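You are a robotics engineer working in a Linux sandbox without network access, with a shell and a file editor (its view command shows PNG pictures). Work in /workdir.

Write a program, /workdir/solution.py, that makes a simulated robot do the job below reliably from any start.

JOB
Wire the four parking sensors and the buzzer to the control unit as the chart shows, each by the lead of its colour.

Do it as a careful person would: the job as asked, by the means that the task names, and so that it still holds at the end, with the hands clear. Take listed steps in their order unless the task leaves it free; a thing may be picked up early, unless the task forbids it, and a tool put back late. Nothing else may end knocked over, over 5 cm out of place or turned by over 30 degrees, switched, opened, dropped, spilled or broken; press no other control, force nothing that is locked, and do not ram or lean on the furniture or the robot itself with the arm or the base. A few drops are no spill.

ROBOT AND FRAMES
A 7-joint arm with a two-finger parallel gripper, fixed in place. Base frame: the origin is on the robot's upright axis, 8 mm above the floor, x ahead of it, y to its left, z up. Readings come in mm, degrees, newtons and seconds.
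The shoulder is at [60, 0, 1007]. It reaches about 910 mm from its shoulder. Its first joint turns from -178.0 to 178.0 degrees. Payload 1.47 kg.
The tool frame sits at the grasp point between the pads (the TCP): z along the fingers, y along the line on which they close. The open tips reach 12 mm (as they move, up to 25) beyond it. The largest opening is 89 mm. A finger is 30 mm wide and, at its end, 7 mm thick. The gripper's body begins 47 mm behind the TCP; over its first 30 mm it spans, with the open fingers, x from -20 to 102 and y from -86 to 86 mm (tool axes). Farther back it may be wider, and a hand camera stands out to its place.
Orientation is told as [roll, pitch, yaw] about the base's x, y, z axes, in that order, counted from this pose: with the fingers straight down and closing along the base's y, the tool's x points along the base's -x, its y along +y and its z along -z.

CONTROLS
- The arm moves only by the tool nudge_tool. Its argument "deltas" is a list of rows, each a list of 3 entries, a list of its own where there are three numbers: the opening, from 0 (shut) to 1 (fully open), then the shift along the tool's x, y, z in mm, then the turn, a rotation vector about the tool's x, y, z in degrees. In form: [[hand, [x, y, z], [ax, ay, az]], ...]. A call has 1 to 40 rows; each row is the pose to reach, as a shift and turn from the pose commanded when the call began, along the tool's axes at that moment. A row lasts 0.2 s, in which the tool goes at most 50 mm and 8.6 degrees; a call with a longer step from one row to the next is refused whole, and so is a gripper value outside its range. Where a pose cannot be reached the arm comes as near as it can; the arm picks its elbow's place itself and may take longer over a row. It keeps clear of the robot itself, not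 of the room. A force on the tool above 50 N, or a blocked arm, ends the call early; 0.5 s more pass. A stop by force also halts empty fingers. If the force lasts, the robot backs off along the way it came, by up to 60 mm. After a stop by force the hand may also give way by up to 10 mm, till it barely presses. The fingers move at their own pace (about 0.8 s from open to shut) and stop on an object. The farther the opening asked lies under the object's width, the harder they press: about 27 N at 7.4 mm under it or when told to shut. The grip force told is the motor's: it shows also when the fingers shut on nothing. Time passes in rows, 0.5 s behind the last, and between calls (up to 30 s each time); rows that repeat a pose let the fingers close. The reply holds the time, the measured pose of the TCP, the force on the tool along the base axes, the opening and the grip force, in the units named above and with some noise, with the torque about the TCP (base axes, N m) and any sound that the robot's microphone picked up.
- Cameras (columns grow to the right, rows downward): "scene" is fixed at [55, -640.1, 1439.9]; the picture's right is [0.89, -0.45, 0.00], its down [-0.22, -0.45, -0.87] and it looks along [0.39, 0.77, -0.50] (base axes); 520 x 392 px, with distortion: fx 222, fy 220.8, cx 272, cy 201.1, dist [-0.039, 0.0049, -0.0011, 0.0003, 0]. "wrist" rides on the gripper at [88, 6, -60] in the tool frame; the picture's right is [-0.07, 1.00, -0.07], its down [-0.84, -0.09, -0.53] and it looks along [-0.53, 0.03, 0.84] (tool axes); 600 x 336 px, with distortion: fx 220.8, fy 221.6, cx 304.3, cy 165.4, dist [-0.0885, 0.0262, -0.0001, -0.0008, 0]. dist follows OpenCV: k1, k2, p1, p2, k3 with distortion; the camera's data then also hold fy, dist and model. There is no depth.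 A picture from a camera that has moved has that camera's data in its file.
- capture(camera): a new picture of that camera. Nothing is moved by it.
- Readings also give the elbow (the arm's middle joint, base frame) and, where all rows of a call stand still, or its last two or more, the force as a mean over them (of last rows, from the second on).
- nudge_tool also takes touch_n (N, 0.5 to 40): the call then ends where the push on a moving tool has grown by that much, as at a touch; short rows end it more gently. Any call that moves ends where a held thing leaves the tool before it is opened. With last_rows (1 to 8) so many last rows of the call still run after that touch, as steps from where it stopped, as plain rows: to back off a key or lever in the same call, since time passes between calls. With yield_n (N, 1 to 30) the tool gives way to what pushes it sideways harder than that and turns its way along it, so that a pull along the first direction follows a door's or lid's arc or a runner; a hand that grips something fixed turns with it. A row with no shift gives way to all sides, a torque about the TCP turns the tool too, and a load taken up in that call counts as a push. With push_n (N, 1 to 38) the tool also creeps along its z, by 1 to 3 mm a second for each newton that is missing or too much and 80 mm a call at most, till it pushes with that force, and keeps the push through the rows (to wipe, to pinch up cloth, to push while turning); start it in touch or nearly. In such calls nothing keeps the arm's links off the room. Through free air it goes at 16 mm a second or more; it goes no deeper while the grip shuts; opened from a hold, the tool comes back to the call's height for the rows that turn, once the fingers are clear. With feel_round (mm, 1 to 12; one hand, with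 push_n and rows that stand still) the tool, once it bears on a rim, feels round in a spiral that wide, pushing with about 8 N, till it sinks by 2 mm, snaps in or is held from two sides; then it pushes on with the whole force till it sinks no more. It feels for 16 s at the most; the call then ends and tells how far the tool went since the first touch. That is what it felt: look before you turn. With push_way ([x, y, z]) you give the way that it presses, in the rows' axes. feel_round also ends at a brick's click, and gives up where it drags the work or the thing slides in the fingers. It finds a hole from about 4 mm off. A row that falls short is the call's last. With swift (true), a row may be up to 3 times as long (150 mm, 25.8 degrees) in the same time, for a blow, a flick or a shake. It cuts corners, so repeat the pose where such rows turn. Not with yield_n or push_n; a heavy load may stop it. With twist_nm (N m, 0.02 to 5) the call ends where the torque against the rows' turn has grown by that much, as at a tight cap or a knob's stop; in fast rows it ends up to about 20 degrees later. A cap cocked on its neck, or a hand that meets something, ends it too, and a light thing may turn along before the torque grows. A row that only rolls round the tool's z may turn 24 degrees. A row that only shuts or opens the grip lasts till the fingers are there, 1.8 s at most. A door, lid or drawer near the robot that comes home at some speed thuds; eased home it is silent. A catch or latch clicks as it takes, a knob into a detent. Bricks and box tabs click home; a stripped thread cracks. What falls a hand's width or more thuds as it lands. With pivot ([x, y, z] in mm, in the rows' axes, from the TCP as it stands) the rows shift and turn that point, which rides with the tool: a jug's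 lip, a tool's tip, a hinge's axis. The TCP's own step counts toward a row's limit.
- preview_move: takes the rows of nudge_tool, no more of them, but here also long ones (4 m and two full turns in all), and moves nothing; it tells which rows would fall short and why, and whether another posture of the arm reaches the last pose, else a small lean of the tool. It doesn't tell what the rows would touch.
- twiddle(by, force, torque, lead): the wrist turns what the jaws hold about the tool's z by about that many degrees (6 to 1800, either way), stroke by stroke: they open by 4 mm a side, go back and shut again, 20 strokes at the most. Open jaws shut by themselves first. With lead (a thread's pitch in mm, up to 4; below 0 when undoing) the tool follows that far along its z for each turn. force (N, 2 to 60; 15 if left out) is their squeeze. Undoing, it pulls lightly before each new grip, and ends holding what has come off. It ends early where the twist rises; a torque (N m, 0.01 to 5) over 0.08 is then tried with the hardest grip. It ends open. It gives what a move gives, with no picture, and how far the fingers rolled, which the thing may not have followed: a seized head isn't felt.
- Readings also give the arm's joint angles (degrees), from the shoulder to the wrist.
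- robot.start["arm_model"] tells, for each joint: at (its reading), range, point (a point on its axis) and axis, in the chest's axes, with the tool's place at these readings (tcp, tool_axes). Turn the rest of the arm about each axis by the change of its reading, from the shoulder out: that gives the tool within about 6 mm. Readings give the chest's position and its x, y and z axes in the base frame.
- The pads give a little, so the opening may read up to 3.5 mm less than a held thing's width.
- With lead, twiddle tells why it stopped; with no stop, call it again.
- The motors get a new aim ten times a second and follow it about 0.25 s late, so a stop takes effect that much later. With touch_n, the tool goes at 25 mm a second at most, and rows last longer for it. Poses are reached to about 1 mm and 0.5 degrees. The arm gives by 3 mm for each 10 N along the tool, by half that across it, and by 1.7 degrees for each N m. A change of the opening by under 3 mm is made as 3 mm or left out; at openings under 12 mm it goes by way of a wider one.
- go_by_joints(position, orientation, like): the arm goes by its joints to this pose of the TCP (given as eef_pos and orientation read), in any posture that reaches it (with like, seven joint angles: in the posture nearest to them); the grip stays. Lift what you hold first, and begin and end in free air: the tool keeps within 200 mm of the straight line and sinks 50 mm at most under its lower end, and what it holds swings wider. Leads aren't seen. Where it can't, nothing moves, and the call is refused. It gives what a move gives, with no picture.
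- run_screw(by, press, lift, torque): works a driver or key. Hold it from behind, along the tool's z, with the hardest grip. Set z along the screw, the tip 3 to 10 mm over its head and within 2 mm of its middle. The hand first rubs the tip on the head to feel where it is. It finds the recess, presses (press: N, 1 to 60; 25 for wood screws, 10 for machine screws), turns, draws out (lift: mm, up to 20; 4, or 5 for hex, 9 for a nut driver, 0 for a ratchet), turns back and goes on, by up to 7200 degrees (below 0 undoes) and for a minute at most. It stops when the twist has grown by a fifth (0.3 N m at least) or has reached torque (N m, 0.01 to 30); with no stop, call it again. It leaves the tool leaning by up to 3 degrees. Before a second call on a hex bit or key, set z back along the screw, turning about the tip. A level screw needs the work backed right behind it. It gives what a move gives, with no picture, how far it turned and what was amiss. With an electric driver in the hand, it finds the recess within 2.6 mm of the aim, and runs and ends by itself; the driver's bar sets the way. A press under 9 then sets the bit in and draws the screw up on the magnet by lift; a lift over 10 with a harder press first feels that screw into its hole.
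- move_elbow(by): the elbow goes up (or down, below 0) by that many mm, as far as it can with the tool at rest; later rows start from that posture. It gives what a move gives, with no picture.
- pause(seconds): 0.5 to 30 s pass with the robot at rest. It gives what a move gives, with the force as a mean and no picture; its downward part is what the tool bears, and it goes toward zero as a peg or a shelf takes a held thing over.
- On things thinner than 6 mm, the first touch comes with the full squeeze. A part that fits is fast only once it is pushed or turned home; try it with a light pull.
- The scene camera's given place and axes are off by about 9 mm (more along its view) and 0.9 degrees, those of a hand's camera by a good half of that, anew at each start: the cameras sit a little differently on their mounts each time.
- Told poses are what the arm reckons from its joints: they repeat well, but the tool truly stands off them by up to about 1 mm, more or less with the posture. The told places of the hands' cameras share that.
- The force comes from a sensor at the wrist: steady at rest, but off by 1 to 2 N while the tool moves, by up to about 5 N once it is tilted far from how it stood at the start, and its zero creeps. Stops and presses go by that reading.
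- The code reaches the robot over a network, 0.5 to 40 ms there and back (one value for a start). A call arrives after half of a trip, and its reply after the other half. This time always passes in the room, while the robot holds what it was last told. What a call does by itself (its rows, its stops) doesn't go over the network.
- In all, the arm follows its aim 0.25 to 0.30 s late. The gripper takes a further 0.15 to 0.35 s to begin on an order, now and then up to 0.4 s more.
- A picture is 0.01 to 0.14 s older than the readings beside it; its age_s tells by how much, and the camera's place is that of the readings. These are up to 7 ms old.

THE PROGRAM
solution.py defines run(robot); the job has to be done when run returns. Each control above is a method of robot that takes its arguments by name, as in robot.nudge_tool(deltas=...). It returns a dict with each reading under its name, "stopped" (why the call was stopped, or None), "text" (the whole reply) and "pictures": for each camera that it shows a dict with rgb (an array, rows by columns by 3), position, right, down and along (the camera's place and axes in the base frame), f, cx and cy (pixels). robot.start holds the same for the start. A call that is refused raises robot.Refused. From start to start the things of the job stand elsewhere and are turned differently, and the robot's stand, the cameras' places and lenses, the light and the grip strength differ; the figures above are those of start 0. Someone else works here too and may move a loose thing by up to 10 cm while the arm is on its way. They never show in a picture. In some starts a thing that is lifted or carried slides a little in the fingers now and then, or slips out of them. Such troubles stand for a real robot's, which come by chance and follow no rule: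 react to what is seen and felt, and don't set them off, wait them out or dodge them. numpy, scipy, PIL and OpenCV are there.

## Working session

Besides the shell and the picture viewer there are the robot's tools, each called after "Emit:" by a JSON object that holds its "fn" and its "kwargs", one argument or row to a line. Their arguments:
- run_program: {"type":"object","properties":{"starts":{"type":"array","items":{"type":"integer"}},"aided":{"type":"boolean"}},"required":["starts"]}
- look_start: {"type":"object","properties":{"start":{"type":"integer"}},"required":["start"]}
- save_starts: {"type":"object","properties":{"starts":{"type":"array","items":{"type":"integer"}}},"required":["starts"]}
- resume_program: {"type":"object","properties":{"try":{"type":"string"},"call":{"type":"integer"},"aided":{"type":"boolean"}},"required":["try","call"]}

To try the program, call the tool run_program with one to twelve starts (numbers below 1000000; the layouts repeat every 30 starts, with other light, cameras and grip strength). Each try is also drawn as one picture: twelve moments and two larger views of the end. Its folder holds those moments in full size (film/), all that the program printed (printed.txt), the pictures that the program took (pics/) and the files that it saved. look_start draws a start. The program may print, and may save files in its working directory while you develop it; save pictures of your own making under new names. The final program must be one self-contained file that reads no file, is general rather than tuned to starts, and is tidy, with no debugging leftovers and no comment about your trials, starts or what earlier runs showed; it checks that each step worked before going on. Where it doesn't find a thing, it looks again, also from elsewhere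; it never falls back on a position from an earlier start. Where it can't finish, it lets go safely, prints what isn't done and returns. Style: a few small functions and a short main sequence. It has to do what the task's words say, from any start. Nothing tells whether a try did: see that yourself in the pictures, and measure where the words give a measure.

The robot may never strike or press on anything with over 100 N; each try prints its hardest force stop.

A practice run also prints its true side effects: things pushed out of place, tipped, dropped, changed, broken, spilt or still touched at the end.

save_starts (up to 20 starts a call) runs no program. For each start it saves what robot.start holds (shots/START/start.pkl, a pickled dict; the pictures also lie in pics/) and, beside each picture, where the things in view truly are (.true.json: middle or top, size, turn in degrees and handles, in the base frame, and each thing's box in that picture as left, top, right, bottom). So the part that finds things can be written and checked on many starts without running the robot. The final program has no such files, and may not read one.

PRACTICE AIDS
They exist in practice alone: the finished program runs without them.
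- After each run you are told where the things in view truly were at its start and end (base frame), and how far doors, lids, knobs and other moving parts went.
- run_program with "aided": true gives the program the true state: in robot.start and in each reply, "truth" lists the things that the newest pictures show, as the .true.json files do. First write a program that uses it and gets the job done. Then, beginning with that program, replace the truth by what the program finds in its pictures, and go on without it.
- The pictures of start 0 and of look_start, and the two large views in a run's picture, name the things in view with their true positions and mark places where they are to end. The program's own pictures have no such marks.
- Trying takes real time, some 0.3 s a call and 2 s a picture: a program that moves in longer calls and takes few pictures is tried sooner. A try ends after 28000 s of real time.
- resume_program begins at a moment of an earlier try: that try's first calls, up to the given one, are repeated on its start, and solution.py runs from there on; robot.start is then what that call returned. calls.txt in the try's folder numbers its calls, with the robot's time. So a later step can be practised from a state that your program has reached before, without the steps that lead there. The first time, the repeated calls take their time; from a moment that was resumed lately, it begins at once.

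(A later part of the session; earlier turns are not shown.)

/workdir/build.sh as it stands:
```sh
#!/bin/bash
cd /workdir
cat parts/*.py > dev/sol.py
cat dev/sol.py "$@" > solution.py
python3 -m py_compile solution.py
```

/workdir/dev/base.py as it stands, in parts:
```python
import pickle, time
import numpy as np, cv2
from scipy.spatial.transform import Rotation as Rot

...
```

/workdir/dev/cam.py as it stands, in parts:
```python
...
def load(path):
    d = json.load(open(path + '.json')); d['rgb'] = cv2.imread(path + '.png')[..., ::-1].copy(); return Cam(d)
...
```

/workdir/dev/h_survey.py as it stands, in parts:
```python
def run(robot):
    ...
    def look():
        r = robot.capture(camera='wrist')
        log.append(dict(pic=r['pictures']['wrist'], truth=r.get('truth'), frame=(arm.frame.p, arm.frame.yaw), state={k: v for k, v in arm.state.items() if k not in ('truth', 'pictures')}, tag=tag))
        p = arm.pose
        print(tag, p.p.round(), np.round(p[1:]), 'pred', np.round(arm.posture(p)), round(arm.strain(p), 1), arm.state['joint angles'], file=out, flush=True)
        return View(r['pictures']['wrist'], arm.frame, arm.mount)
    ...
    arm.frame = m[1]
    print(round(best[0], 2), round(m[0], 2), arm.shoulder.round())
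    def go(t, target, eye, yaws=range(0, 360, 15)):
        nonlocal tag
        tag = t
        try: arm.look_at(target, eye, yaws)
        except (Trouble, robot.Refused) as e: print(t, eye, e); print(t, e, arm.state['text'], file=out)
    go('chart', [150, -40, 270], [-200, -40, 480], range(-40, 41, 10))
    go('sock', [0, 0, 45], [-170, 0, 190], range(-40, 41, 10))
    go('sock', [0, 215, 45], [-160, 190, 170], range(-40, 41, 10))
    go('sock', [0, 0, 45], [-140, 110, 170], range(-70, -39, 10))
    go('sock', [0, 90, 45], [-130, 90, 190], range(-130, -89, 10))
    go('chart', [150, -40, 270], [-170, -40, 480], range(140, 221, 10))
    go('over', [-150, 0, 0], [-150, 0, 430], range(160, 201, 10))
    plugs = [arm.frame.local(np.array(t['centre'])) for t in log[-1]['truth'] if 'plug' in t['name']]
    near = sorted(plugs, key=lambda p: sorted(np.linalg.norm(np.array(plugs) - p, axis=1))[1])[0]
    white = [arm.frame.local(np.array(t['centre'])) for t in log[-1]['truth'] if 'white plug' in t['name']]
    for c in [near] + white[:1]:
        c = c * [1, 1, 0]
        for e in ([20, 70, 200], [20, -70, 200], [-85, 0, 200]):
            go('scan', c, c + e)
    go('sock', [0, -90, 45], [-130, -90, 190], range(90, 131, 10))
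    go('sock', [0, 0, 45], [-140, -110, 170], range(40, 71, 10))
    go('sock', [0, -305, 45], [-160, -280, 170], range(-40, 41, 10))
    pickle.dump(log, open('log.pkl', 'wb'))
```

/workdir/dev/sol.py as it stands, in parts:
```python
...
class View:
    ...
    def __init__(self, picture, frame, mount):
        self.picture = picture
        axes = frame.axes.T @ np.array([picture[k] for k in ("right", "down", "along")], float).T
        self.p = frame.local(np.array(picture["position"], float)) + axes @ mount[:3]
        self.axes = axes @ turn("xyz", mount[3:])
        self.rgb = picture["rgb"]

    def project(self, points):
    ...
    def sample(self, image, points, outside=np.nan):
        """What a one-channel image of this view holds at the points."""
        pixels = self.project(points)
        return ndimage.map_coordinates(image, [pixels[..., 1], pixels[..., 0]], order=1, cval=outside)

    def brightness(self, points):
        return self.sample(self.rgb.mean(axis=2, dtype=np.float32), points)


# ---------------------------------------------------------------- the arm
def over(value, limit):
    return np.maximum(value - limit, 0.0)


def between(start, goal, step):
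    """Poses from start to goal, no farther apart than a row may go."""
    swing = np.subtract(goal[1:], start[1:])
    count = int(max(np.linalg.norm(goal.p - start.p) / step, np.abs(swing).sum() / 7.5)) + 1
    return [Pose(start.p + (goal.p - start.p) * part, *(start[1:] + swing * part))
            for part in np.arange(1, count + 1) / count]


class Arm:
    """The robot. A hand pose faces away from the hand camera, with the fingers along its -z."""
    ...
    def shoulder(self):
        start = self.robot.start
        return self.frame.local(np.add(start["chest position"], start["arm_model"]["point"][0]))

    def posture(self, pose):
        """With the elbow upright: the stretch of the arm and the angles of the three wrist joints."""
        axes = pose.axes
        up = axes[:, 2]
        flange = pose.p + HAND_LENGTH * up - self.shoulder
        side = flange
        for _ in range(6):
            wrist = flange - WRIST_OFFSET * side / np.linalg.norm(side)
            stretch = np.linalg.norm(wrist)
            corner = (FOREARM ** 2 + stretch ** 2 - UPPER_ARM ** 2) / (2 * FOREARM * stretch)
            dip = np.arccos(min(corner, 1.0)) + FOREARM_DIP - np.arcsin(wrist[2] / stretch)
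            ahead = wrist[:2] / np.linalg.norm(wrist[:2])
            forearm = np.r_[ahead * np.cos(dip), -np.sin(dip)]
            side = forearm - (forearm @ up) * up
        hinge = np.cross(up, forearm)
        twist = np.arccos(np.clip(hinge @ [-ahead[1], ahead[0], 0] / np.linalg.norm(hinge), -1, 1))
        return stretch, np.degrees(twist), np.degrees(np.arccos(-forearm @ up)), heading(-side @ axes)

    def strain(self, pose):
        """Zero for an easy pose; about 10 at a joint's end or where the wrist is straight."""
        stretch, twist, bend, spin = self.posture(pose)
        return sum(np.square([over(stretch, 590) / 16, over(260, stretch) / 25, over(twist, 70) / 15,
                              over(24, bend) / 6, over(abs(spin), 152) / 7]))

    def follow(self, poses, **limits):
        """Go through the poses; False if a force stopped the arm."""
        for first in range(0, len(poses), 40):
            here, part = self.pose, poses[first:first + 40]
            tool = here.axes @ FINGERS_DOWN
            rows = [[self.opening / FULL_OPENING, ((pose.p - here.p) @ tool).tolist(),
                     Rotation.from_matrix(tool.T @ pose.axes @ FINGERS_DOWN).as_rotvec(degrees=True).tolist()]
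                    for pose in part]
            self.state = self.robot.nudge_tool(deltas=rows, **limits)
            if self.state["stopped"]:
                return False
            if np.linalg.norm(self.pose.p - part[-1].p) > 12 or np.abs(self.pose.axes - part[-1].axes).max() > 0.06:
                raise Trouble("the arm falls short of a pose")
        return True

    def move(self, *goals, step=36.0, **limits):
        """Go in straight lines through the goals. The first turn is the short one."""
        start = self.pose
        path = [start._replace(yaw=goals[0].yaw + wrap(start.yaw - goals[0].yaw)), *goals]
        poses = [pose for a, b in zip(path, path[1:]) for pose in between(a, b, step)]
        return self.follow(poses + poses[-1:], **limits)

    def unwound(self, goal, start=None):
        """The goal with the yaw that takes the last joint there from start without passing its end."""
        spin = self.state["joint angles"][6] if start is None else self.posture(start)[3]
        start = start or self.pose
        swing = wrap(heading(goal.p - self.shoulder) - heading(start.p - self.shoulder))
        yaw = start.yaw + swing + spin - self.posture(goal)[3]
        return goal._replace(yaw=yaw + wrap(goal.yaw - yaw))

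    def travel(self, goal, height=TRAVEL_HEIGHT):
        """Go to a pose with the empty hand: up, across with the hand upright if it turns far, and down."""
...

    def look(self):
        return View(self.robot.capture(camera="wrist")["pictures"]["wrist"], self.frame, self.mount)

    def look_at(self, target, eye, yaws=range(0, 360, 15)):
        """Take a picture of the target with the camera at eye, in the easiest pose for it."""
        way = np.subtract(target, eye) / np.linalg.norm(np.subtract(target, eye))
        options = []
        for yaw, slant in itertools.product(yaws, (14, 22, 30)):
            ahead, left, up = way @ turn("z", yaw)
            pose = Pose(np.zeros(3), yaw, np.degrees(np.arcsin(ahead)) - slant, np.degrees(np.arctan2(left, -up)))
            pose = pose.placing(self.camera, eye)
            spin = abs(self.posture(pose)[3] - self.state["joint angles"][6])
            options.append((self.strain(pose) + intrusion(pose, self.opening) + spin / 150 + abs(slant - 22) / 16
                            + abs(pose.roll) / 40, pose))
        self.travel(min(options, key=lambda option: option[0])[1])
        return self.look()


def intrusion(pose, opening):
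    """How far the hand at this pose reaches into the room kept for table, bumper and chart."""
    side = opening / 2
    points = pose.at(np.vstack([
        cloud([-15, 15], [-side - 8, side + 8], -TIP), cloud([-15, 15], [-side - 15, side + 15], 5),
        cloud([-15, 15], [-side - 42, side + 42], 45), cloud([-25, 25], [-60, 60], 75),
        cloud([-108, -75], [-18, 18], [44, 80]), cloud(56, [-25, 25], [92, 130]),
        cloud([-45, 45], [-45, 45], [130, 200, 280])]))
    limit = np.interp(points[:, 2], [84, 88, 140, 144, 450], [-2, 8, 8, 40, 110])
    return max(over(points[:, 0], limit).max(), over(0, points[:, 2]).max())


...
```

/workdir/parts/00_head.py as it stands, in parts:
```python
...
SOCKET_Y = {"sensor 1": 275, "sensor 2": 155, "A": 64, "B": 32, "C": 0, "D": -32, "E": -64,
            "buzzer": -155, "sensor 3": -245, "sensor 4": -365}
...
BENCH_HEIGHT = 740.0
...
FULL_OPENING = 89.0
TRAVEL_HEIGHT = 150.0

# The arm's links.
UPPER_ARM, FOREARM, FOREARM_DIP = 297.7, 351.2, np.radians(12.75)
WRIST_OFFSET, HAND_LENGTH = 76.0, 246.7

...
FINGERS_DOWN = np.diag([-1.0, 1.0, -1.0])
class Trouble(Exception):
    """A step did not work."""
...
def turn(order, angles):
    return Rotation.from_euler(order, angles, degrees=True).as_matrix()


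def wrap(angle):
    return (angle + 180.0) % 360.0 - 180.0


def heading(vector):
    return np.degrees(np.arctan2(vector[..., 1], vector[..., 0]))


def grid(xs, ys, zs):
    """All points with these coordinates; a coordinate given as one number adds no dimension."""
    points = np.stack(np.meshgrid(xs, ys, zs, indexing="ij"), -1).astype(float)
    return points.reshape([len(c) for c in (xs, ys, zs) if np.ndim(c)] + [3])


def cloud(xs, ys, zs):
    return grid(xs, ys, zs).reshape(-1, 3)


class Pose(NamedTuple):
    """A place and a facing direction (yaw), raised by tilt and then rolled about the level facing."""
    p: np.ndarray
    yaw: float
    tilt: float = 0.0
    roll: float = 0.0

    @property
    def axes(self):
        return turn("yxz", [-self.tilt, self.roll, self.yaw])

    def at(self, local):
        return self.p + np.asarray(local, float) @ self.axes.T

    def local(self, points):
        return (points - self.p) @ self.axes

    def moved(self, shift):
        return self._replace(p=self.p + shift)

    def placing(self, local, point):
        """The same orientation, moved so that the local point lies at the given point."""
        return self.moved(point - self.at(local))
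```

View /workdir/v/a.png

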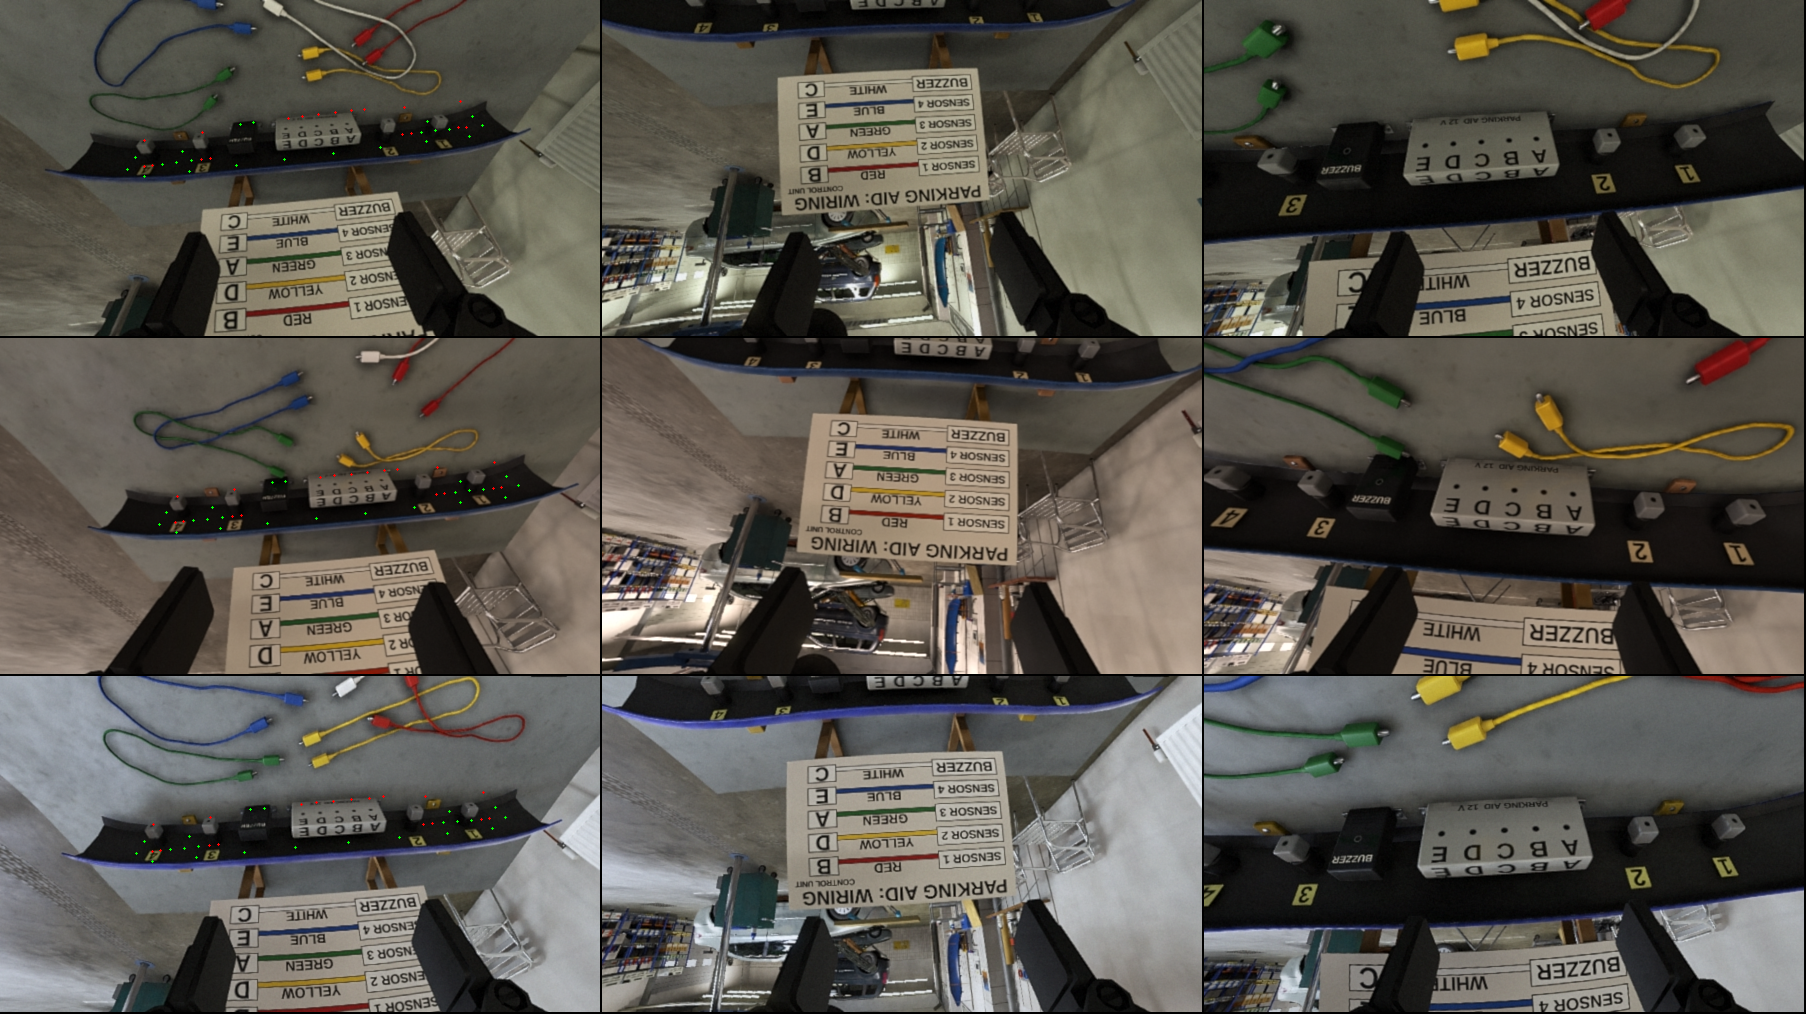

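```bash
cd /workdir; cat > parts/30_bumper.py <<'EOF'
# ---------------------------------------------------------------- the bumper and its sockets

def bumper_pattern():
    """Points on the bumper's light parts (unit, sensors, labels) and on the black round them."""
    sensors = np.array([y for name, y in SOCKET_Y.items() if name.startswith("sensor")])
    beside = np.add.outer(sensors, [-38, 38]).ravel()
    light = np.vstack([cloud(0, range(-70, 71, 28), [30, 52]), cloud([4, 10], sensors, 54),
                       cloud(45, sensors, [83, 89]), cloud(-25, range(-380, 300, 130), 0)])
    dark = np.vstack([cloud(0, SOCKET_Y["buzzer"], [20, 45]), cloud(45, beside, [20, 86]),
                      cloud(45, range(-360, 300, 90), 116)])
    return np.vstack([light, dark]), np.r_[np.ones(len(light)), np.zeros(len(dark))]


def correlation(values, pattern):
    """Correlation of each row of values with the pattern; it shrinks as more values are missing."""
    seen = ~np.isnan(values)
    count = np.maximum(seen.sum(-1, keepdims=True), 1)
    values = np.nan_to_num(values)
    a = (values - values.sum(-1, keepdims=True) / count) * seen
    b = (pattern - (pattern * seen).sum(-1, keepdims=True) / count) * seen
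    spread = ((a * a).sum(-1) + 0.02 * len(pattern)) * pattern.var() * len(pattern)
    return (a * b).sum(-1) / np.sqrt(spread)


def match_bumper(view, shoulder):
    """How well the bumper's pattern fits this view (placed in the base frame) at best, and where."""
    points, pattern = bumper_pattern()
    cell, half = 4, 1400
    span = np.arange(-half, half, cell)
    heights, layer = np.unique(points[:, 2], return_inverse=True)
    image = np.log(cv2.GaussianBlur(view.grey, (0, 0), 2) + 8)
    maps = np.stack([view.sample(image, grid(span, span, BENCH_HEIGHT + z)) for z in heights], -1)

    def best(centres, yaw):
        cells = np.rint((centres[:, None] + points @ turn("z", yaw).T + half) / cell).astype(int)
        scores = correlation(maps[cells[..., 0], cells[..., 1], layer], pattern)
        return scores.max(), Pose(centres[scores.argmax()], yaw)

    centres = cloud(span[::2], span[::2], BENCH_HEIGHT)[np.isfinite(maps[::2, ::2]).any(-1).ravel()]
    centres = centres[np.abs(np.linalg.norm((centres - shoulder)[:, :2], axis=1) - 620) < 240]
    fits = []
    for yaw in np.arange(-180, 180, 2.0):
        near = centres[np.abs(wrap(heading(centres - shoulder) - yaw)) < 60]
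        if len(near):
            around = best(near, yaw)[1].p + cloud(range(-6, 7, 2), range(-6, 7, 2), 0)
            fits += [best(around, yaw + more) for more in (-0.67, 0.0, 0.67)]
    return max(fits, key=lambda fit: fit[0], default=(0.0, None))


EOF
python3 - <<'EOF'
p='/workdir/parts/10_view.py'; s=open(p).read()
s=s.replace('''        self.rgb = picture["rgb"]
''','''        self.rgb = picture["rgb"].astype(np.float32)
        self.grey = self.rgb.mean(axis=2)
''').replace('''
    def brightness(self, points):
        return self.sample(self.rgb.mean(axis=2, dtype=np.float32), points)
''','')
open(p,'w').write(s)

p='/workdir/parts/20_arm.py'; s=open(p).read()
a=s.index('    def posture(self'); b=s.index('    def follow(self')
s=s[:a]+'''    def posture(self, pose):
        """The joint angles for this pose with the elbow upright, and the wrist's distance from the shoulder."""
        axes = pose.axes
        up = axes[:, 2]
        side = flange = pose.p + HAND_LENGTH * up - self.shoulder
        for _ in range(6):
            wrist = flange - WRIST_OFFSET * side / np.linalg.norm(side)
            stretch = np.linalg.norm(wrist)
            rise = np.arcsin(wrist[2] / stretch)
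            dip = corner(FOREARM, stretch, UPPER_ARM) + FOREARM_SLANT - rise
            ahead = wrist[:2] / np.linalg.norm(wrist[:2])
            forearm = np.r_[ahead * np.cos(dip), -np.sin(dip)]
            side = forearm - (forearm @ up) * up
        lean = np.pi / 2 - rise - corner(UPPER_ARM, stretch, FOREARM) - UPPER_ARM_SLANT
        level, hinge = np.array([-ahead[1], ahead[0], 0]), np.cross(up, forearm)
        twist = np.arctan2(np.cross(level, hinge) @ forearm, level @ hinge)
        middle = np.degrees([lean, 0, dip + np.pi / 2 - lean, twist, np.arccos(-forearm @ up)])
        return np.r_[wrap(heading(wrist) + self.frame.yaw), middle, heading(-side @ axes)], stretch

    def pose_at(self, joints):
        model = self.robot.start["arm_model"]
        p, axes = np.array(model["tcp"], float), np.array(model["tool_axes"], float).T @ FINGERS_DOWN
        for k in reversed(range(7)):
            axis = np.array(model["axis"][k]) / np.linalg.norm(model["axis"][k])
            swing = Rotation.from_rotvec(axis * (joints[k] - model["at"][k]), degrees=True).as_matrix()
            p, axes = model["point"][k] + swing @ (p - model["point"][k]), swing @ axes
        return self.in_frame(p + self.robot.start["chest position"], axes)

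    def strain(self, pose):
        """Zero for an easy pose; about 10 at a joint's end or where the wrist is straight."""
        joints, stretch = self.posture(pose)
        twist, bend, spin = np.abs(joints[4:])
        return sum(np.square([over(stretch, 590) / 16, over(280, stretch) / 20, over(twist, 70) / 15,
                              over(24, bend) / 6, over(spin, 152) / 7]))

'''+s[b:]
s=s.replace('''    @property
    def pose(self):
        axes = self.frame.axes.T @ turn("xyz", self.state["orientation"])
        pitch, roll, yaw = Rotation.from_matrix(axes).as_euler("yxz", degrees=True)
        return Pose(self.frame.local(np.array(self.state["eef_pos"])), yaw, -pitch, roll)
''','''    def in_frame(self, p, axes):
        pitch, roll, yaw = Rotation.from_matrix(self.frame.axes.T @ axes).as_euler("yxz", degrees=True)
        return Pose(self.frame.local(p), yaw, -pitch, roll)

    @property
    def pose(self):
        return self.in_frame(np.array(self.state["eef_pos"]), turn("xyz", self.state["orientation"]))
''')
a=s.index('    def unwound(self'); b=s.index('    def look(self')
s=s[:a]+'''    def travel(self, goal):
        """Take the empty hand to a pose: up, across by the joints where that way is clear, and down."""
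        for height in range(110, 500, 50):
            start, end = (pose.moved(over(height, pose.p[2]) * Z - over(pose.p[0], 20 - height / 2) * X)
                          for pose in (self.pose, goal))
            if np.linalg.norm(start.p - self.pose.p) > 5:
                self.reach(start)
            joints = self.posture(end)[0].clip(-172, 172)
            way = [self.pose_at(q) for q in np.linspace(self.state["joint angles"], joints, 25)]
            if all(intrusion(pose, self.opening, floor=55) == 0 for pose in way):
                break
        orientation = Rotation.from_matrix(self.frame.axes @ end.axes).as_euler("xyz", degrees=True)
        self.state = self.robot.go_by_joints(position=self.frame.at(end.p).tolist(),
                                             orientation=orientation.tolist(), like=joints.tolist())
        if self.state["stopped"]:
            raise Trouble("the arm was stopped on its way")
        self.reach(goal)

    def reach(self, *goals, **limits):
        if not self.move(*goals, **limits):
            raise Trouble("the arm was stopped on its way")

'''+s[b:]
s=s.replace('self.posture(pose)[3] - self','self.posture(pose)[0][6] - self')
s=s.replace('def intrusion(pose, opening):','def intrusion(pose, opening, floor=0.0):').replace('over(0, points[:, 2])','over(floor, points[:, 2])')
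s=s.replace('''def between(start''','''def corner(a, b, opposite):
    """The angle (radians) between the sides a and b of a triangle."""
    return np.arccos(np.clip((a * a + b * b - opposite ** 2) / (2 * a * b), -1, 1))


def between(start''')
s=s.replace('''+ abs(pose.roll) / 40, pose))''','''+ np.hypot(pose.roll, pose.tilt) / 40, pose))''')
open(p,'w').write(s)
p='/workdir/parts/00_head.py'; s=open(p).read()
s=s.replace('''UPPER_ARM, FOREARM, FOREARM_DIP = 297.7, 351.2, np.radians(12.75)
''','''UPPER_ARM, UPPER_ARM_SLANT = 297.7, np.radians(10.16)
FOREARM, FOREARM_SLANT = 351.2, np.radians(12.75)
''').replace('TRAVEL_HEIGHT = 150.0\n','')
open(p,'w').write(s)

p='/workdir/dev/h_survey.py'; s=open(p).read()
s='\nimport pickle\n'+s.replace("np.round(arm.posture(p))","np.round(arm.posture(p)[0])").replace("print(t, e, arm.state['text'], file=out)","print(t, e, file=out)")
s=s.replace("    go('chart', [150, -40, 270], [-170, -40, 480], range(140, 221, 10))\n","").replace("    go('sock', [0, 0, 45], [-170, 0, 190]","    go('chart', [150, -40, 270], [-170, 40, 400], range(-40, 41, 10))\n    go('sock', [0, 0, 45], [-170, 0, 190]")
s=s.replace("    go('sock', [0, 90, 45], [-130, 90, 190], range(-130, -89, 10))\n","").replace("    go('sock', [0, -90, 45], [-130, -90, 190], range(90, 131, 10))\n","    go('sock', [0, -30, 45], [-150, -30, 220], range(150, 211, 10))\n")
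open(p,'w').write(s)
EOF
./build.sh dev/h_survey.py; cd dev; python3 t4.py; python3 - <<'EOF'
from util import *
from sol import *
class R: pass
for s in (0,8):
    r=R(); r.start=pickle.load(open(f'/workdir/shots/{s}/start.pkl','rb')); a=Arm(r); a.frame=Pose(np.array([600,100,740.]),20.)
    for p in (Pose(np.array([-30,200,70.]),0,15,20),Pose(np.array([-130,-200,70.]),100,25,-20)):
        q=a.posture(p)[0]; print(q.round(1),a.pose_at(q))
EOF
```

```text
0 0.71 (650 186 -6) 0.66 (646 178 -7) 0.85 (662 178 -7) 0.48 (-200 392 -180) 1.2s
1 0.61 (296 -622 -91) 0.74 (282 -616 -90) 0.77 (282 -608 -92) 0.46 (654 604 103) 1.1s
2 0.86 (458 526 38) 0.87 (454 526 38) 0.69 (480 522 36) 0.69 (442 524 37) 1.2s
3 0.73 (676 -68 -3) 0.80 (686 -68 -6) 0.54 (524 -512 10) 0.72 (680 -68 -5) 1.1s
4 0.71 (508 476 52) 0.83 (510 484 52) 0.44 (604 -268 34) 0.91 (520 484 51) 1.1s
5 0.85 (568 374 2) 0.84 (568 372 2) 0.51 (274 -836 -58) 0.83 (576 378 5) 1.1s
6 0.75 (628 -222 -40) 0.82 (618 -224 -40) 0.73 (612 -210 -38) 0.49 (620 -42 -62) 1.1s
7 0.73 (536 354 38) 0.79 (524 354 39) 0.44 (376 -788 -24) 0.82 (522 350 38) 1.2s
8 0.65 (648 284 -11) 0.69 (618 270 -6) 0.49 (144 -394 -20) 0.87 (622 268 -7) 1.1s
9 0.66 (646 -252 -42) 0.73 (650 -266 -39) 0.85 (632 -264 -40) 0.48 (120 478 140) 1.0s
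[ 30.3  16.9   0.  129.1  48.4  21.9 149.5] Pose(p=array([-29.82981782, 200.52643141,  70.14189131]), yaw=np.float64(0.0053743208100920144), tilt=np.float64(14.997689940559848), roll=np.float64(20.000786968311164))
[-26.7  27.1   0.  109.7  34.5  60.3   6.9] Pose(p=array([-130.06698802, -199.86512583,   69.87424827]), yaw=np.float64(100.00335643837568), tilt=np.float64(25.00312234861862), roll=np.float64(-19.998390249460837))
[ 30.3  16.9   0.  129.1  48.4  21.9 149.4] Pose(p=array([-29.66410372, 200.43924964,  70.14057457]), yaw=np.float64(-0.008550926234821548), tilt=np.float64(14.99861803436036), roll=np.float64(20.003806466442096))
[-26.7  27.2   0.  109.7  34.4  60.3   6.9] Pose(p=array([-130.06937806, -199.9255134 ,   69.87916897]), yaw=np.float64(99.99119747684666), tilt=np.float64(25.002721150505156), roll=np.float64(-20.0058041837967))
```

```bash
cd /workdir && ls && cat build.sh && cat parts/00_head.py parts/10_view.py
```

```text
__pycache__
build.sh
dev
parts
pics
runs
shots
solution.py
start0
v
#!/bin/bash
cd /workdir
cat parts/*.py > dev/sol.py
cat dev/sol.py "$@" > solution.py
python3 -m py_compile solution.py
"""Wire the four parking sensors and the buzzer to the control unit as the chart shows.

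Lengths are in mm, angles in degrees, forces in N. Once the bumper is found, all places are in
its frame: the origin lies on the table under socket C, x points into the sockets, z up.
"""
import itertools
from typing import NamedTuple

import cv2
import numpy as np
from scipy import ndimage
from scipy.optimize import least_squares, linear_sum_assignment
from scipy.spatial.transform import Rotation

# The bumper: nominal places of its sockets along the row. They are measured before use.
SOCKET_Y = {"sensor 1": 275, "sensor 2": 155, "A": 64, "B": 32, "C": 0, "D": -32, "E": -64,
            "buzzer": -155, "sensor 3": -245, "sensor 4": -365}
SOCKET_Z = 45.0
BENCH_HEIGHT = 740.0

# The hand, in tool axes.
TIP = 25.0
FINGER_HALF_WIDTH = 15.0
FULL_OPENING = 89.0

# The arm's links.
UPPER_ARM, UPPER_ARM_SLANT = 297.7, np.radians(10.16)
FOREARM, FOREARM_SLANT = 351.2, np.radians(12.75)
WRIST_OFFSET, HAND_LENGTH = 76.0, 246.7

X, Y, Z = np.eye(3)
FINGERS_DOWN = np.diag([-1.0, 1.0, -1.0])


class Trouble(Exception):
    """A step did not work."""


# ---------------------------------------------------------------- geometry

def turn(order, angles):
    return Rotation.from_euler(order, angles, degrees=True).as_matrix()


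def wrap(angle):
    return (angle + 180.0) % 360.0 - 180.0


def heading(vector):
    return np.degrees(np.arctan2(vector[..., 1], vector[..., 0]))


def grid(xs, ys, zs):
    """All points with these coordinates; a coordinate given as one number adds no dimension."""
    points = np.stack(np.meshgrid(xs, ys, zs, indexing="ij"), -1).astype(float)
    return points.reshape([len(c) for c in (xs, ys, zs) if np.ndim(c)] + [3])


def cloud(xs, ys, zs):
    return grid(xs, ys, zs).reshape(-1, 3)


class Pose(NamedTuple):
    """A place and a facing direction (yaw), raised by tilt and then rolled about the level facing."""
    p: np.ndarray
    yaw: float
    tilt: float = 0.0
    roll: float = 0.0

    @property
    def axes(self):
        return turn("yxz", [-self.tilt, self.roll, self.yaw])

    def at(self, local):
        return self.p + np.asarray(local, float) @ self.axes.T

    def local(self, points):
        return (points - self.p) @ self.axes

    def moved(self, shift):
        return self._replace(p=self.p + shift)

    def placing(self, local, point):
        """The same orientation, moved so that the local point lies at the given point."""
        return self.moved(point - self.at(local))


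# ---------------------------------------------------------------- pictures

class View:
    """A picture of the hand camera, placed in a frame and corrected for the error of its mount."""

    def __init__(self, picture, frame, mount):
        self.picture = picture
        axes = frame.axes.T @ np.array([picture[k] for k in ("right", "down", "along")], float).T
        self.p = frame.local(np.array(picture["position"], float)) + axes @ mount[:3]
        self.axes = axes @ turn("xyz", mount[3:])
        self.rgb = picture["rgb"].astype(np.float32)
        self.grey = self.rgb.mean(axis=2)

    def project(self, points):
        """Columns and rows of the points; far outside the picture for those not in view."""
        q = (points - self.p) @ self.axes
        depth = np.maximum(q[..., 2], 1.0)
        x, y = q[..., 0] / depth, q[..., 1] / depth
        k1, k2, p1, p2, k3 = self.picture["dist"]
        r2 = np.minimum(x * x + y * y, 3.5)
        gain = 1 + r2 * (k1 + r2 * (k2 + r2 * k3))
        u = x * gain + 2 * p1 * x * y + p2 * (r2 + 2 * x * x)
        v = y * gain + 2 * p2 * x * y + p1 * (r2 + 2 * y * y)
        pixels = np.stack([u * self.picture["f"] + self.picture["cx"],
                           v * self.picture["fy"] + self.picture["cy"]], -1)
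        return np.where(((q[..., 2] > 1) & (r2 < 3.5))[..., None], pixels, -1000.0)

    def sample(self, image, points, outside=np.nan):
        """What a one-channel image of this view holds at the points."""
        pixels = self.project(points)
        return ndimage.map_coordinates(image, [pixels[..., 1], pixels[..., 0]], order=1, cval=outside)
```

```bash
cd /workdir && cat parts/20_arm.py parts/30_bumper.py
```

```text
# ---------------------------------------------------------------- the arm

def over(value, limit):
    return np.maximum(value - limit, 0.0)


def corner(a, b, opposite):
    """The angle (radians) between the sides a and b of a triangle."""
    return np.arccos(np.clip((a * a + b * b - opposite ** 2) / (2 * a * b), -1, 1))


def between(start, goal, step):
    """Poses from start to goal, no farther apart than a row may go."""
    swing = np.subtract(goal[1:], start[1:])
    count = int(max(np.linalg.norm(goal.p - start.p) / step, np.abs(swing).sum() / 7.5)) + 1
    return [Pose(start.p + (goal.p - start.p) * part, *(start[1:] + swing * part))
            for part in np.arange(1, count + 1) / count]


class Arm:
    """The robot. A hand pose faces away from the hand camera, with the fingers along its -z."""

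    def __init__(self, robot):
        self.robot = robot
        self.state = robot.start
        self.frame = Pose(np.zeros(3), 0.0)
        self.mount = np.zeros(6)
        self.opening = FULL_OPENING
        self.camera = self.pose.local(np.array(robot.start["pictures"]["wrist"]["position"]))

    def in_frame(self, p, axes):
        pitch, roll, yaw = Rotation.from_matrix(self.frame.axes.T @ axes).as_euler("yxz", degrees=True)
        return Pose(self.frame.local(p), yaw, -pitch, roll)

    @property
    def pose(self):
        return self.in_frame(np.array(self.state["eef_pos"]), turn("xyz", self.state["orientation"]))

    @property
    def force(self):
        return np.array(self.state.get("mean force", self.state["wrist_force"])) @ self.frame.axes

    @property
    def shoulder(self):
        start = self.robot.start
        return self.frame.local(np.add(start["chest position"], start["arm_model"]["point"][0]))

    def posture(self, pose):
        """The joint angles for this pose with the elbow upright, and the wrist's distance from the shoulder."""
        axes = pose.axes
        up = axes[:, 2]
        side = flange = pose.p + HAND_LENGTH * up - self.shoulder
        for _ in range(6):
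            wrist = flange - WRIST_OFFSET * side / np.linalg.norm(side)
            stretch = np.linalg.norm(wrist)
            rise = np.arcsin(wrist[2] / stretch)
            dip = corner(FOREARM, stretch, UPPER_ARM) + FOREARM_SLANT - rise
            ahead = wrist[:2] / np.linalg.norm(wrist[:2])
            forearm = np.r_[ahead * np.cos(dip), -np.sin(dip)]
            side = forearm - (forearm @ up) * up
        lean = np.pi / 2 - rise - corner(UPPER_ARM, stretch, FOREARM) - UPPER_ARM_SLANT
        level, hinge = np.array([-ahead[1], ahead[0], 0]), np.cross(up, forearm)
        twist = np.arctan2(np.cross(level, hinge) @ forearm, level @ hinge)
        middle = np.degrees([lean, 0, dip + np.pi / 2 - lean, twist, np.arccos(-forearm @ up)])
        return np.r_[wrap(heading(wrist) + self.frame.yaw), middle, heading(-side @ axes)], stretch

    def pose_at(self, joints):
        model = self.robot.start["arm_model"]
        p, axes = np.array(model["tcp"], float), np.array(model["tool_axes"], float).T @ FINGERS_DOWN
        for k in reversed(range(7)):
            axis = np.array(model["axis"][k]) / np.linalg.norm(model["axis"][k])
            swing = Rotation.from_rotvec(axis * (joints[k] - model["at"][k]), degrees=True).as_matrix()
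            p, axes = model["point"][k] + swing @ (p - model["point"][k]), swing @ axes
        return self.in_frame(p + self.robot.start["chest position"], axes)

    def strain(self, pose):
        """Zero for an easy pose; about 10 at a joint's end or where the wrist is straight."""
        joints, stretch = self.posture(pose)
        twist, bend, spin = np.abs(joints[4:])
        return sum(np.square([over(stretch, 590) / 16, over(280, stretch) / 20, over(twist, 70) / 15,
                              over(24, bend) / 6, over(spin, 152) / 7]))

    def follow(self, poses, **limits):
        """Go through the poses; False if a force stopped the arm."""
        for first in range(0, len(poses), 40):
            here, part = self.pose, poses[first:first + 40]
            tool = here.axes @ FINGERS_DOWN
            rows = [[self.opening / FULL_OPENING, ((pose.p - here.p) @ tool).tolist(),
                     Rotation.from_matrix(tool.T @ pose.axes @ FINGERS_DOWN).as_rotvec(degrees=True).tolist()]
                    for pose in part]
            self.state = self.robot.nudge_tool(deltas=rows, **limits)
            if self.state["stopped"]:
                return False
            if np.linalg.norm(self.pose.p - part[-1].p) > 12 or np.abs(self.pose.axes - part[-1].axes).max() > 0.06:
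                raise Trouble("the arm falls short of a pose")
        return True

    def move(self, *goals, step=36.0, **limits):
        """Go in straight lines through the goals. The first turn is the short one."""
        start = self.pose
        path = [start._replace(yaw=goals[0].yaw + wrap(start.yaw - goals[0].yaw)), *goals]
        poses = [pose for a, b in zip(path, path[1:]) for pose in between(a, b, step)]
        return self.follow(poses + poses[-1:], **limits)

    def travel(self, goal):
        """Take the empty hand to a pose: up, across by the joints where that way is clear, and down."""
        for height in range(110, 500, 50):
            start, end = (pose.moved(over(height, pose.p[2]) * Z - over(pose.p[0], 20 - height / 2) * X)
                          for pose in (self.pose, goal))
            if np.linalg.norm(start.p - self.pose.p) > 5:
                self.reach(start)
            joints = self.posture(end)[0].clip(-172, 172)
            way = [self.pose_at(q) for q in np.linspace(self.state["joint angles"], joints, 25)]
            if all(intrusion(pose, self.opening, floor=55) == 0 for pose in way):
                break
        orientation = Rotation.from_matrix(self.frame.axes @ end.axes).as_euler("xyz", degrees=True)
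        self.state = self.robot.go_by_joints(position=self.frame.at(end.p).tolist(),
                                             orientation=orientation.tolist(), like=joints.tolist())
        if self.state["stopped"]:
            raise Trouble("the arm was stopped on its way")
        self.reach(goal)

    def reach(self, *goals, **limits):
        if not self.move(*goals, **limits):
            raise Trouble("the arm was stopped on its way")

    def look(self):
        return View(self.robot.capture(camera="wrist")["pictures"]["wrist"], self.frame, self.mount)

    def look_at(self, target, eye, yaws=range(0, 360, 15)):
        """Take a picture of the target with the camera at eye, in the easiest pose for it."""
        way = np.subtract(target, eye) / np.linalg.norm(np.subtract(target, eye))
        options = []
        for yaw, slant in itertools.product(yaws, (14, 22, 30)):
            ahead, left, up = way @ turn("z", yaw)
            pose = Pose(np.zeros(3), yaw, np.degrees(np.arcsin(ahead)) - slant, np.degrees(np.arctan2(left, -up)))
            pose = pose.placing(self.camera, eye)
            spin = abs(self.posture(pose)[0][6] - self.state["joint angles"][6])
            options.append((self.strain(pose) + intrusion(pose, self.opening) + spin / 150 + abs(slant - 22) / 16
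                            + np.hypot(pose.roll, pose.tilt) / 40, pose))
        self.travel(min(options, key=lambda option: option[0])[1])
        return self.look()


def intrusion(pose, opening, floor=0.0):
    """How far the hand at this pose reaches into the room kept for table, bumper and chart."""
    side = opening / 2
    points = pose.at(np.vstack([
        cloud([-15, 15], [-side - 8, side + 8], -TIP), cloud([-15, 15], [-side - 15, side + 15], 5),
        cloud([-15, 15], [-side - 42, side + 42], 45), cloud([-25, 25], [-60, 60], 75),
        cloud([-108, -75], [-18, 18], [44, 80]), cloud(56, [-25, 25], [92, 130]),
        cloud([-45, 45], [-45, 45], [130, 200, 280])]))
    limit = np.interp(points[:, 2], [84, 88, 140, 144, 450], [-2, 8, 8, 40, 110])
    return max(over(points[:, 0], limit).max(), over(floor, points[:, 2]).max())


# ---------------------------------------------------------------- the bumper and its sockets

def bumper_pattern():
    """Points on the bumper's light parts (unit, sensors, labels) and on the black round them."""
    sensors = np.array([y for name, y in SOCKET_Y.items() if name.startswith("sensor")])
    beside = np.add.outer(sensors, [-38, 38]).ravel()
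    light = np.vstack([cloud(0, range(-70, 71, 28), [30, 52]), cloud([4, 10], sensors, 54),
                       cloud(45, sensors, [83, 89]), cloud(-25, range(-380, 300, 130), 0)])
    dark = np.vstack([cloud(0, SOCKET_Y["buzzer"], [20, 45]), cloud(45, beside, [20, 86]),
                      cloud(45, range(-360, 300, 90), 116)])
    return np.vstack([light, dark]), np.r_[np.ones(len(light)), np.zeros(len(dark))]


def correlation(values, pattern):
    """Correlation of each row of values with the pattern; it shrinks as more values are missing."""
    seen = ~np.isnan(values)
    count = np.maximum(seen.sum(-1, keepdims=True), 1)
    values = np.nan_to_num(values)
    a = (values - values.sum(-1, keepdims=True) / count) * seen
    b = (pattern - (pattern * seen).sum(-1, keepdims=True) / count) * seen
    spread = ((a * a).sum(-1) + 0.02 * len(pattern)) * pattern.var() * len(pattern)
    return (a * b).sum(-1) / np.sqrt(spread)


def match_bumper(view, shoulder):
    """How well the bumper's pattern fits this view (placed in the base frame) at best, and where."""
    points, pattern = bumper_pattern()
    cell, half = 4, 1400
    span = np.arange(-half, half, cell)
    heights, layer = np.unique(points[:, 2], return_inverse=True)
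    image = np.log(cv2.GaussianBlur(view.grey, (0, 0), 2) + 8)
    maps = np.stack([view.sample(image, grid(span, span, BENCH_HEIGHT + z)) for z in heights], -1)

    def best(centres, yaw):
        cells = np.rint((centres[:, None] + points @ turn("z", yaw).T + half) / cell).astype(int)
        scores = correlation(maps[cells[..., 0], cells[..., 1], layer], pattern)
        return scores.max(), Pose(centres[scores.argmax()], yaw)

    centres = cloud(span[::2], span[::2], BENCH_HEIGHT)[np.isfinite(maps[::2, ::2]).any(-1).ravel()]
    centres = centres[np.abs(np.linalg.norm((centres - shoulder)[:, :2], axis=1) - 620) < 240]
    fits = []
    for yaw in np.arange(-180, 180, 2.0):
        near = centres[np.abs(wrap(heading(centres - shoulder) - yaw)) < 60]
        if len(near):
            around = best(near, yaw)[1].p + cloud(range(-6, 7, 2), range(-6, 7, 2), 0)
            fits += [best(around, yaw + more) for more in (-0.67, 0.0, 0.67)]
    return max(fits, key=lambda fit: fit[0], default=(0.0, None))
```

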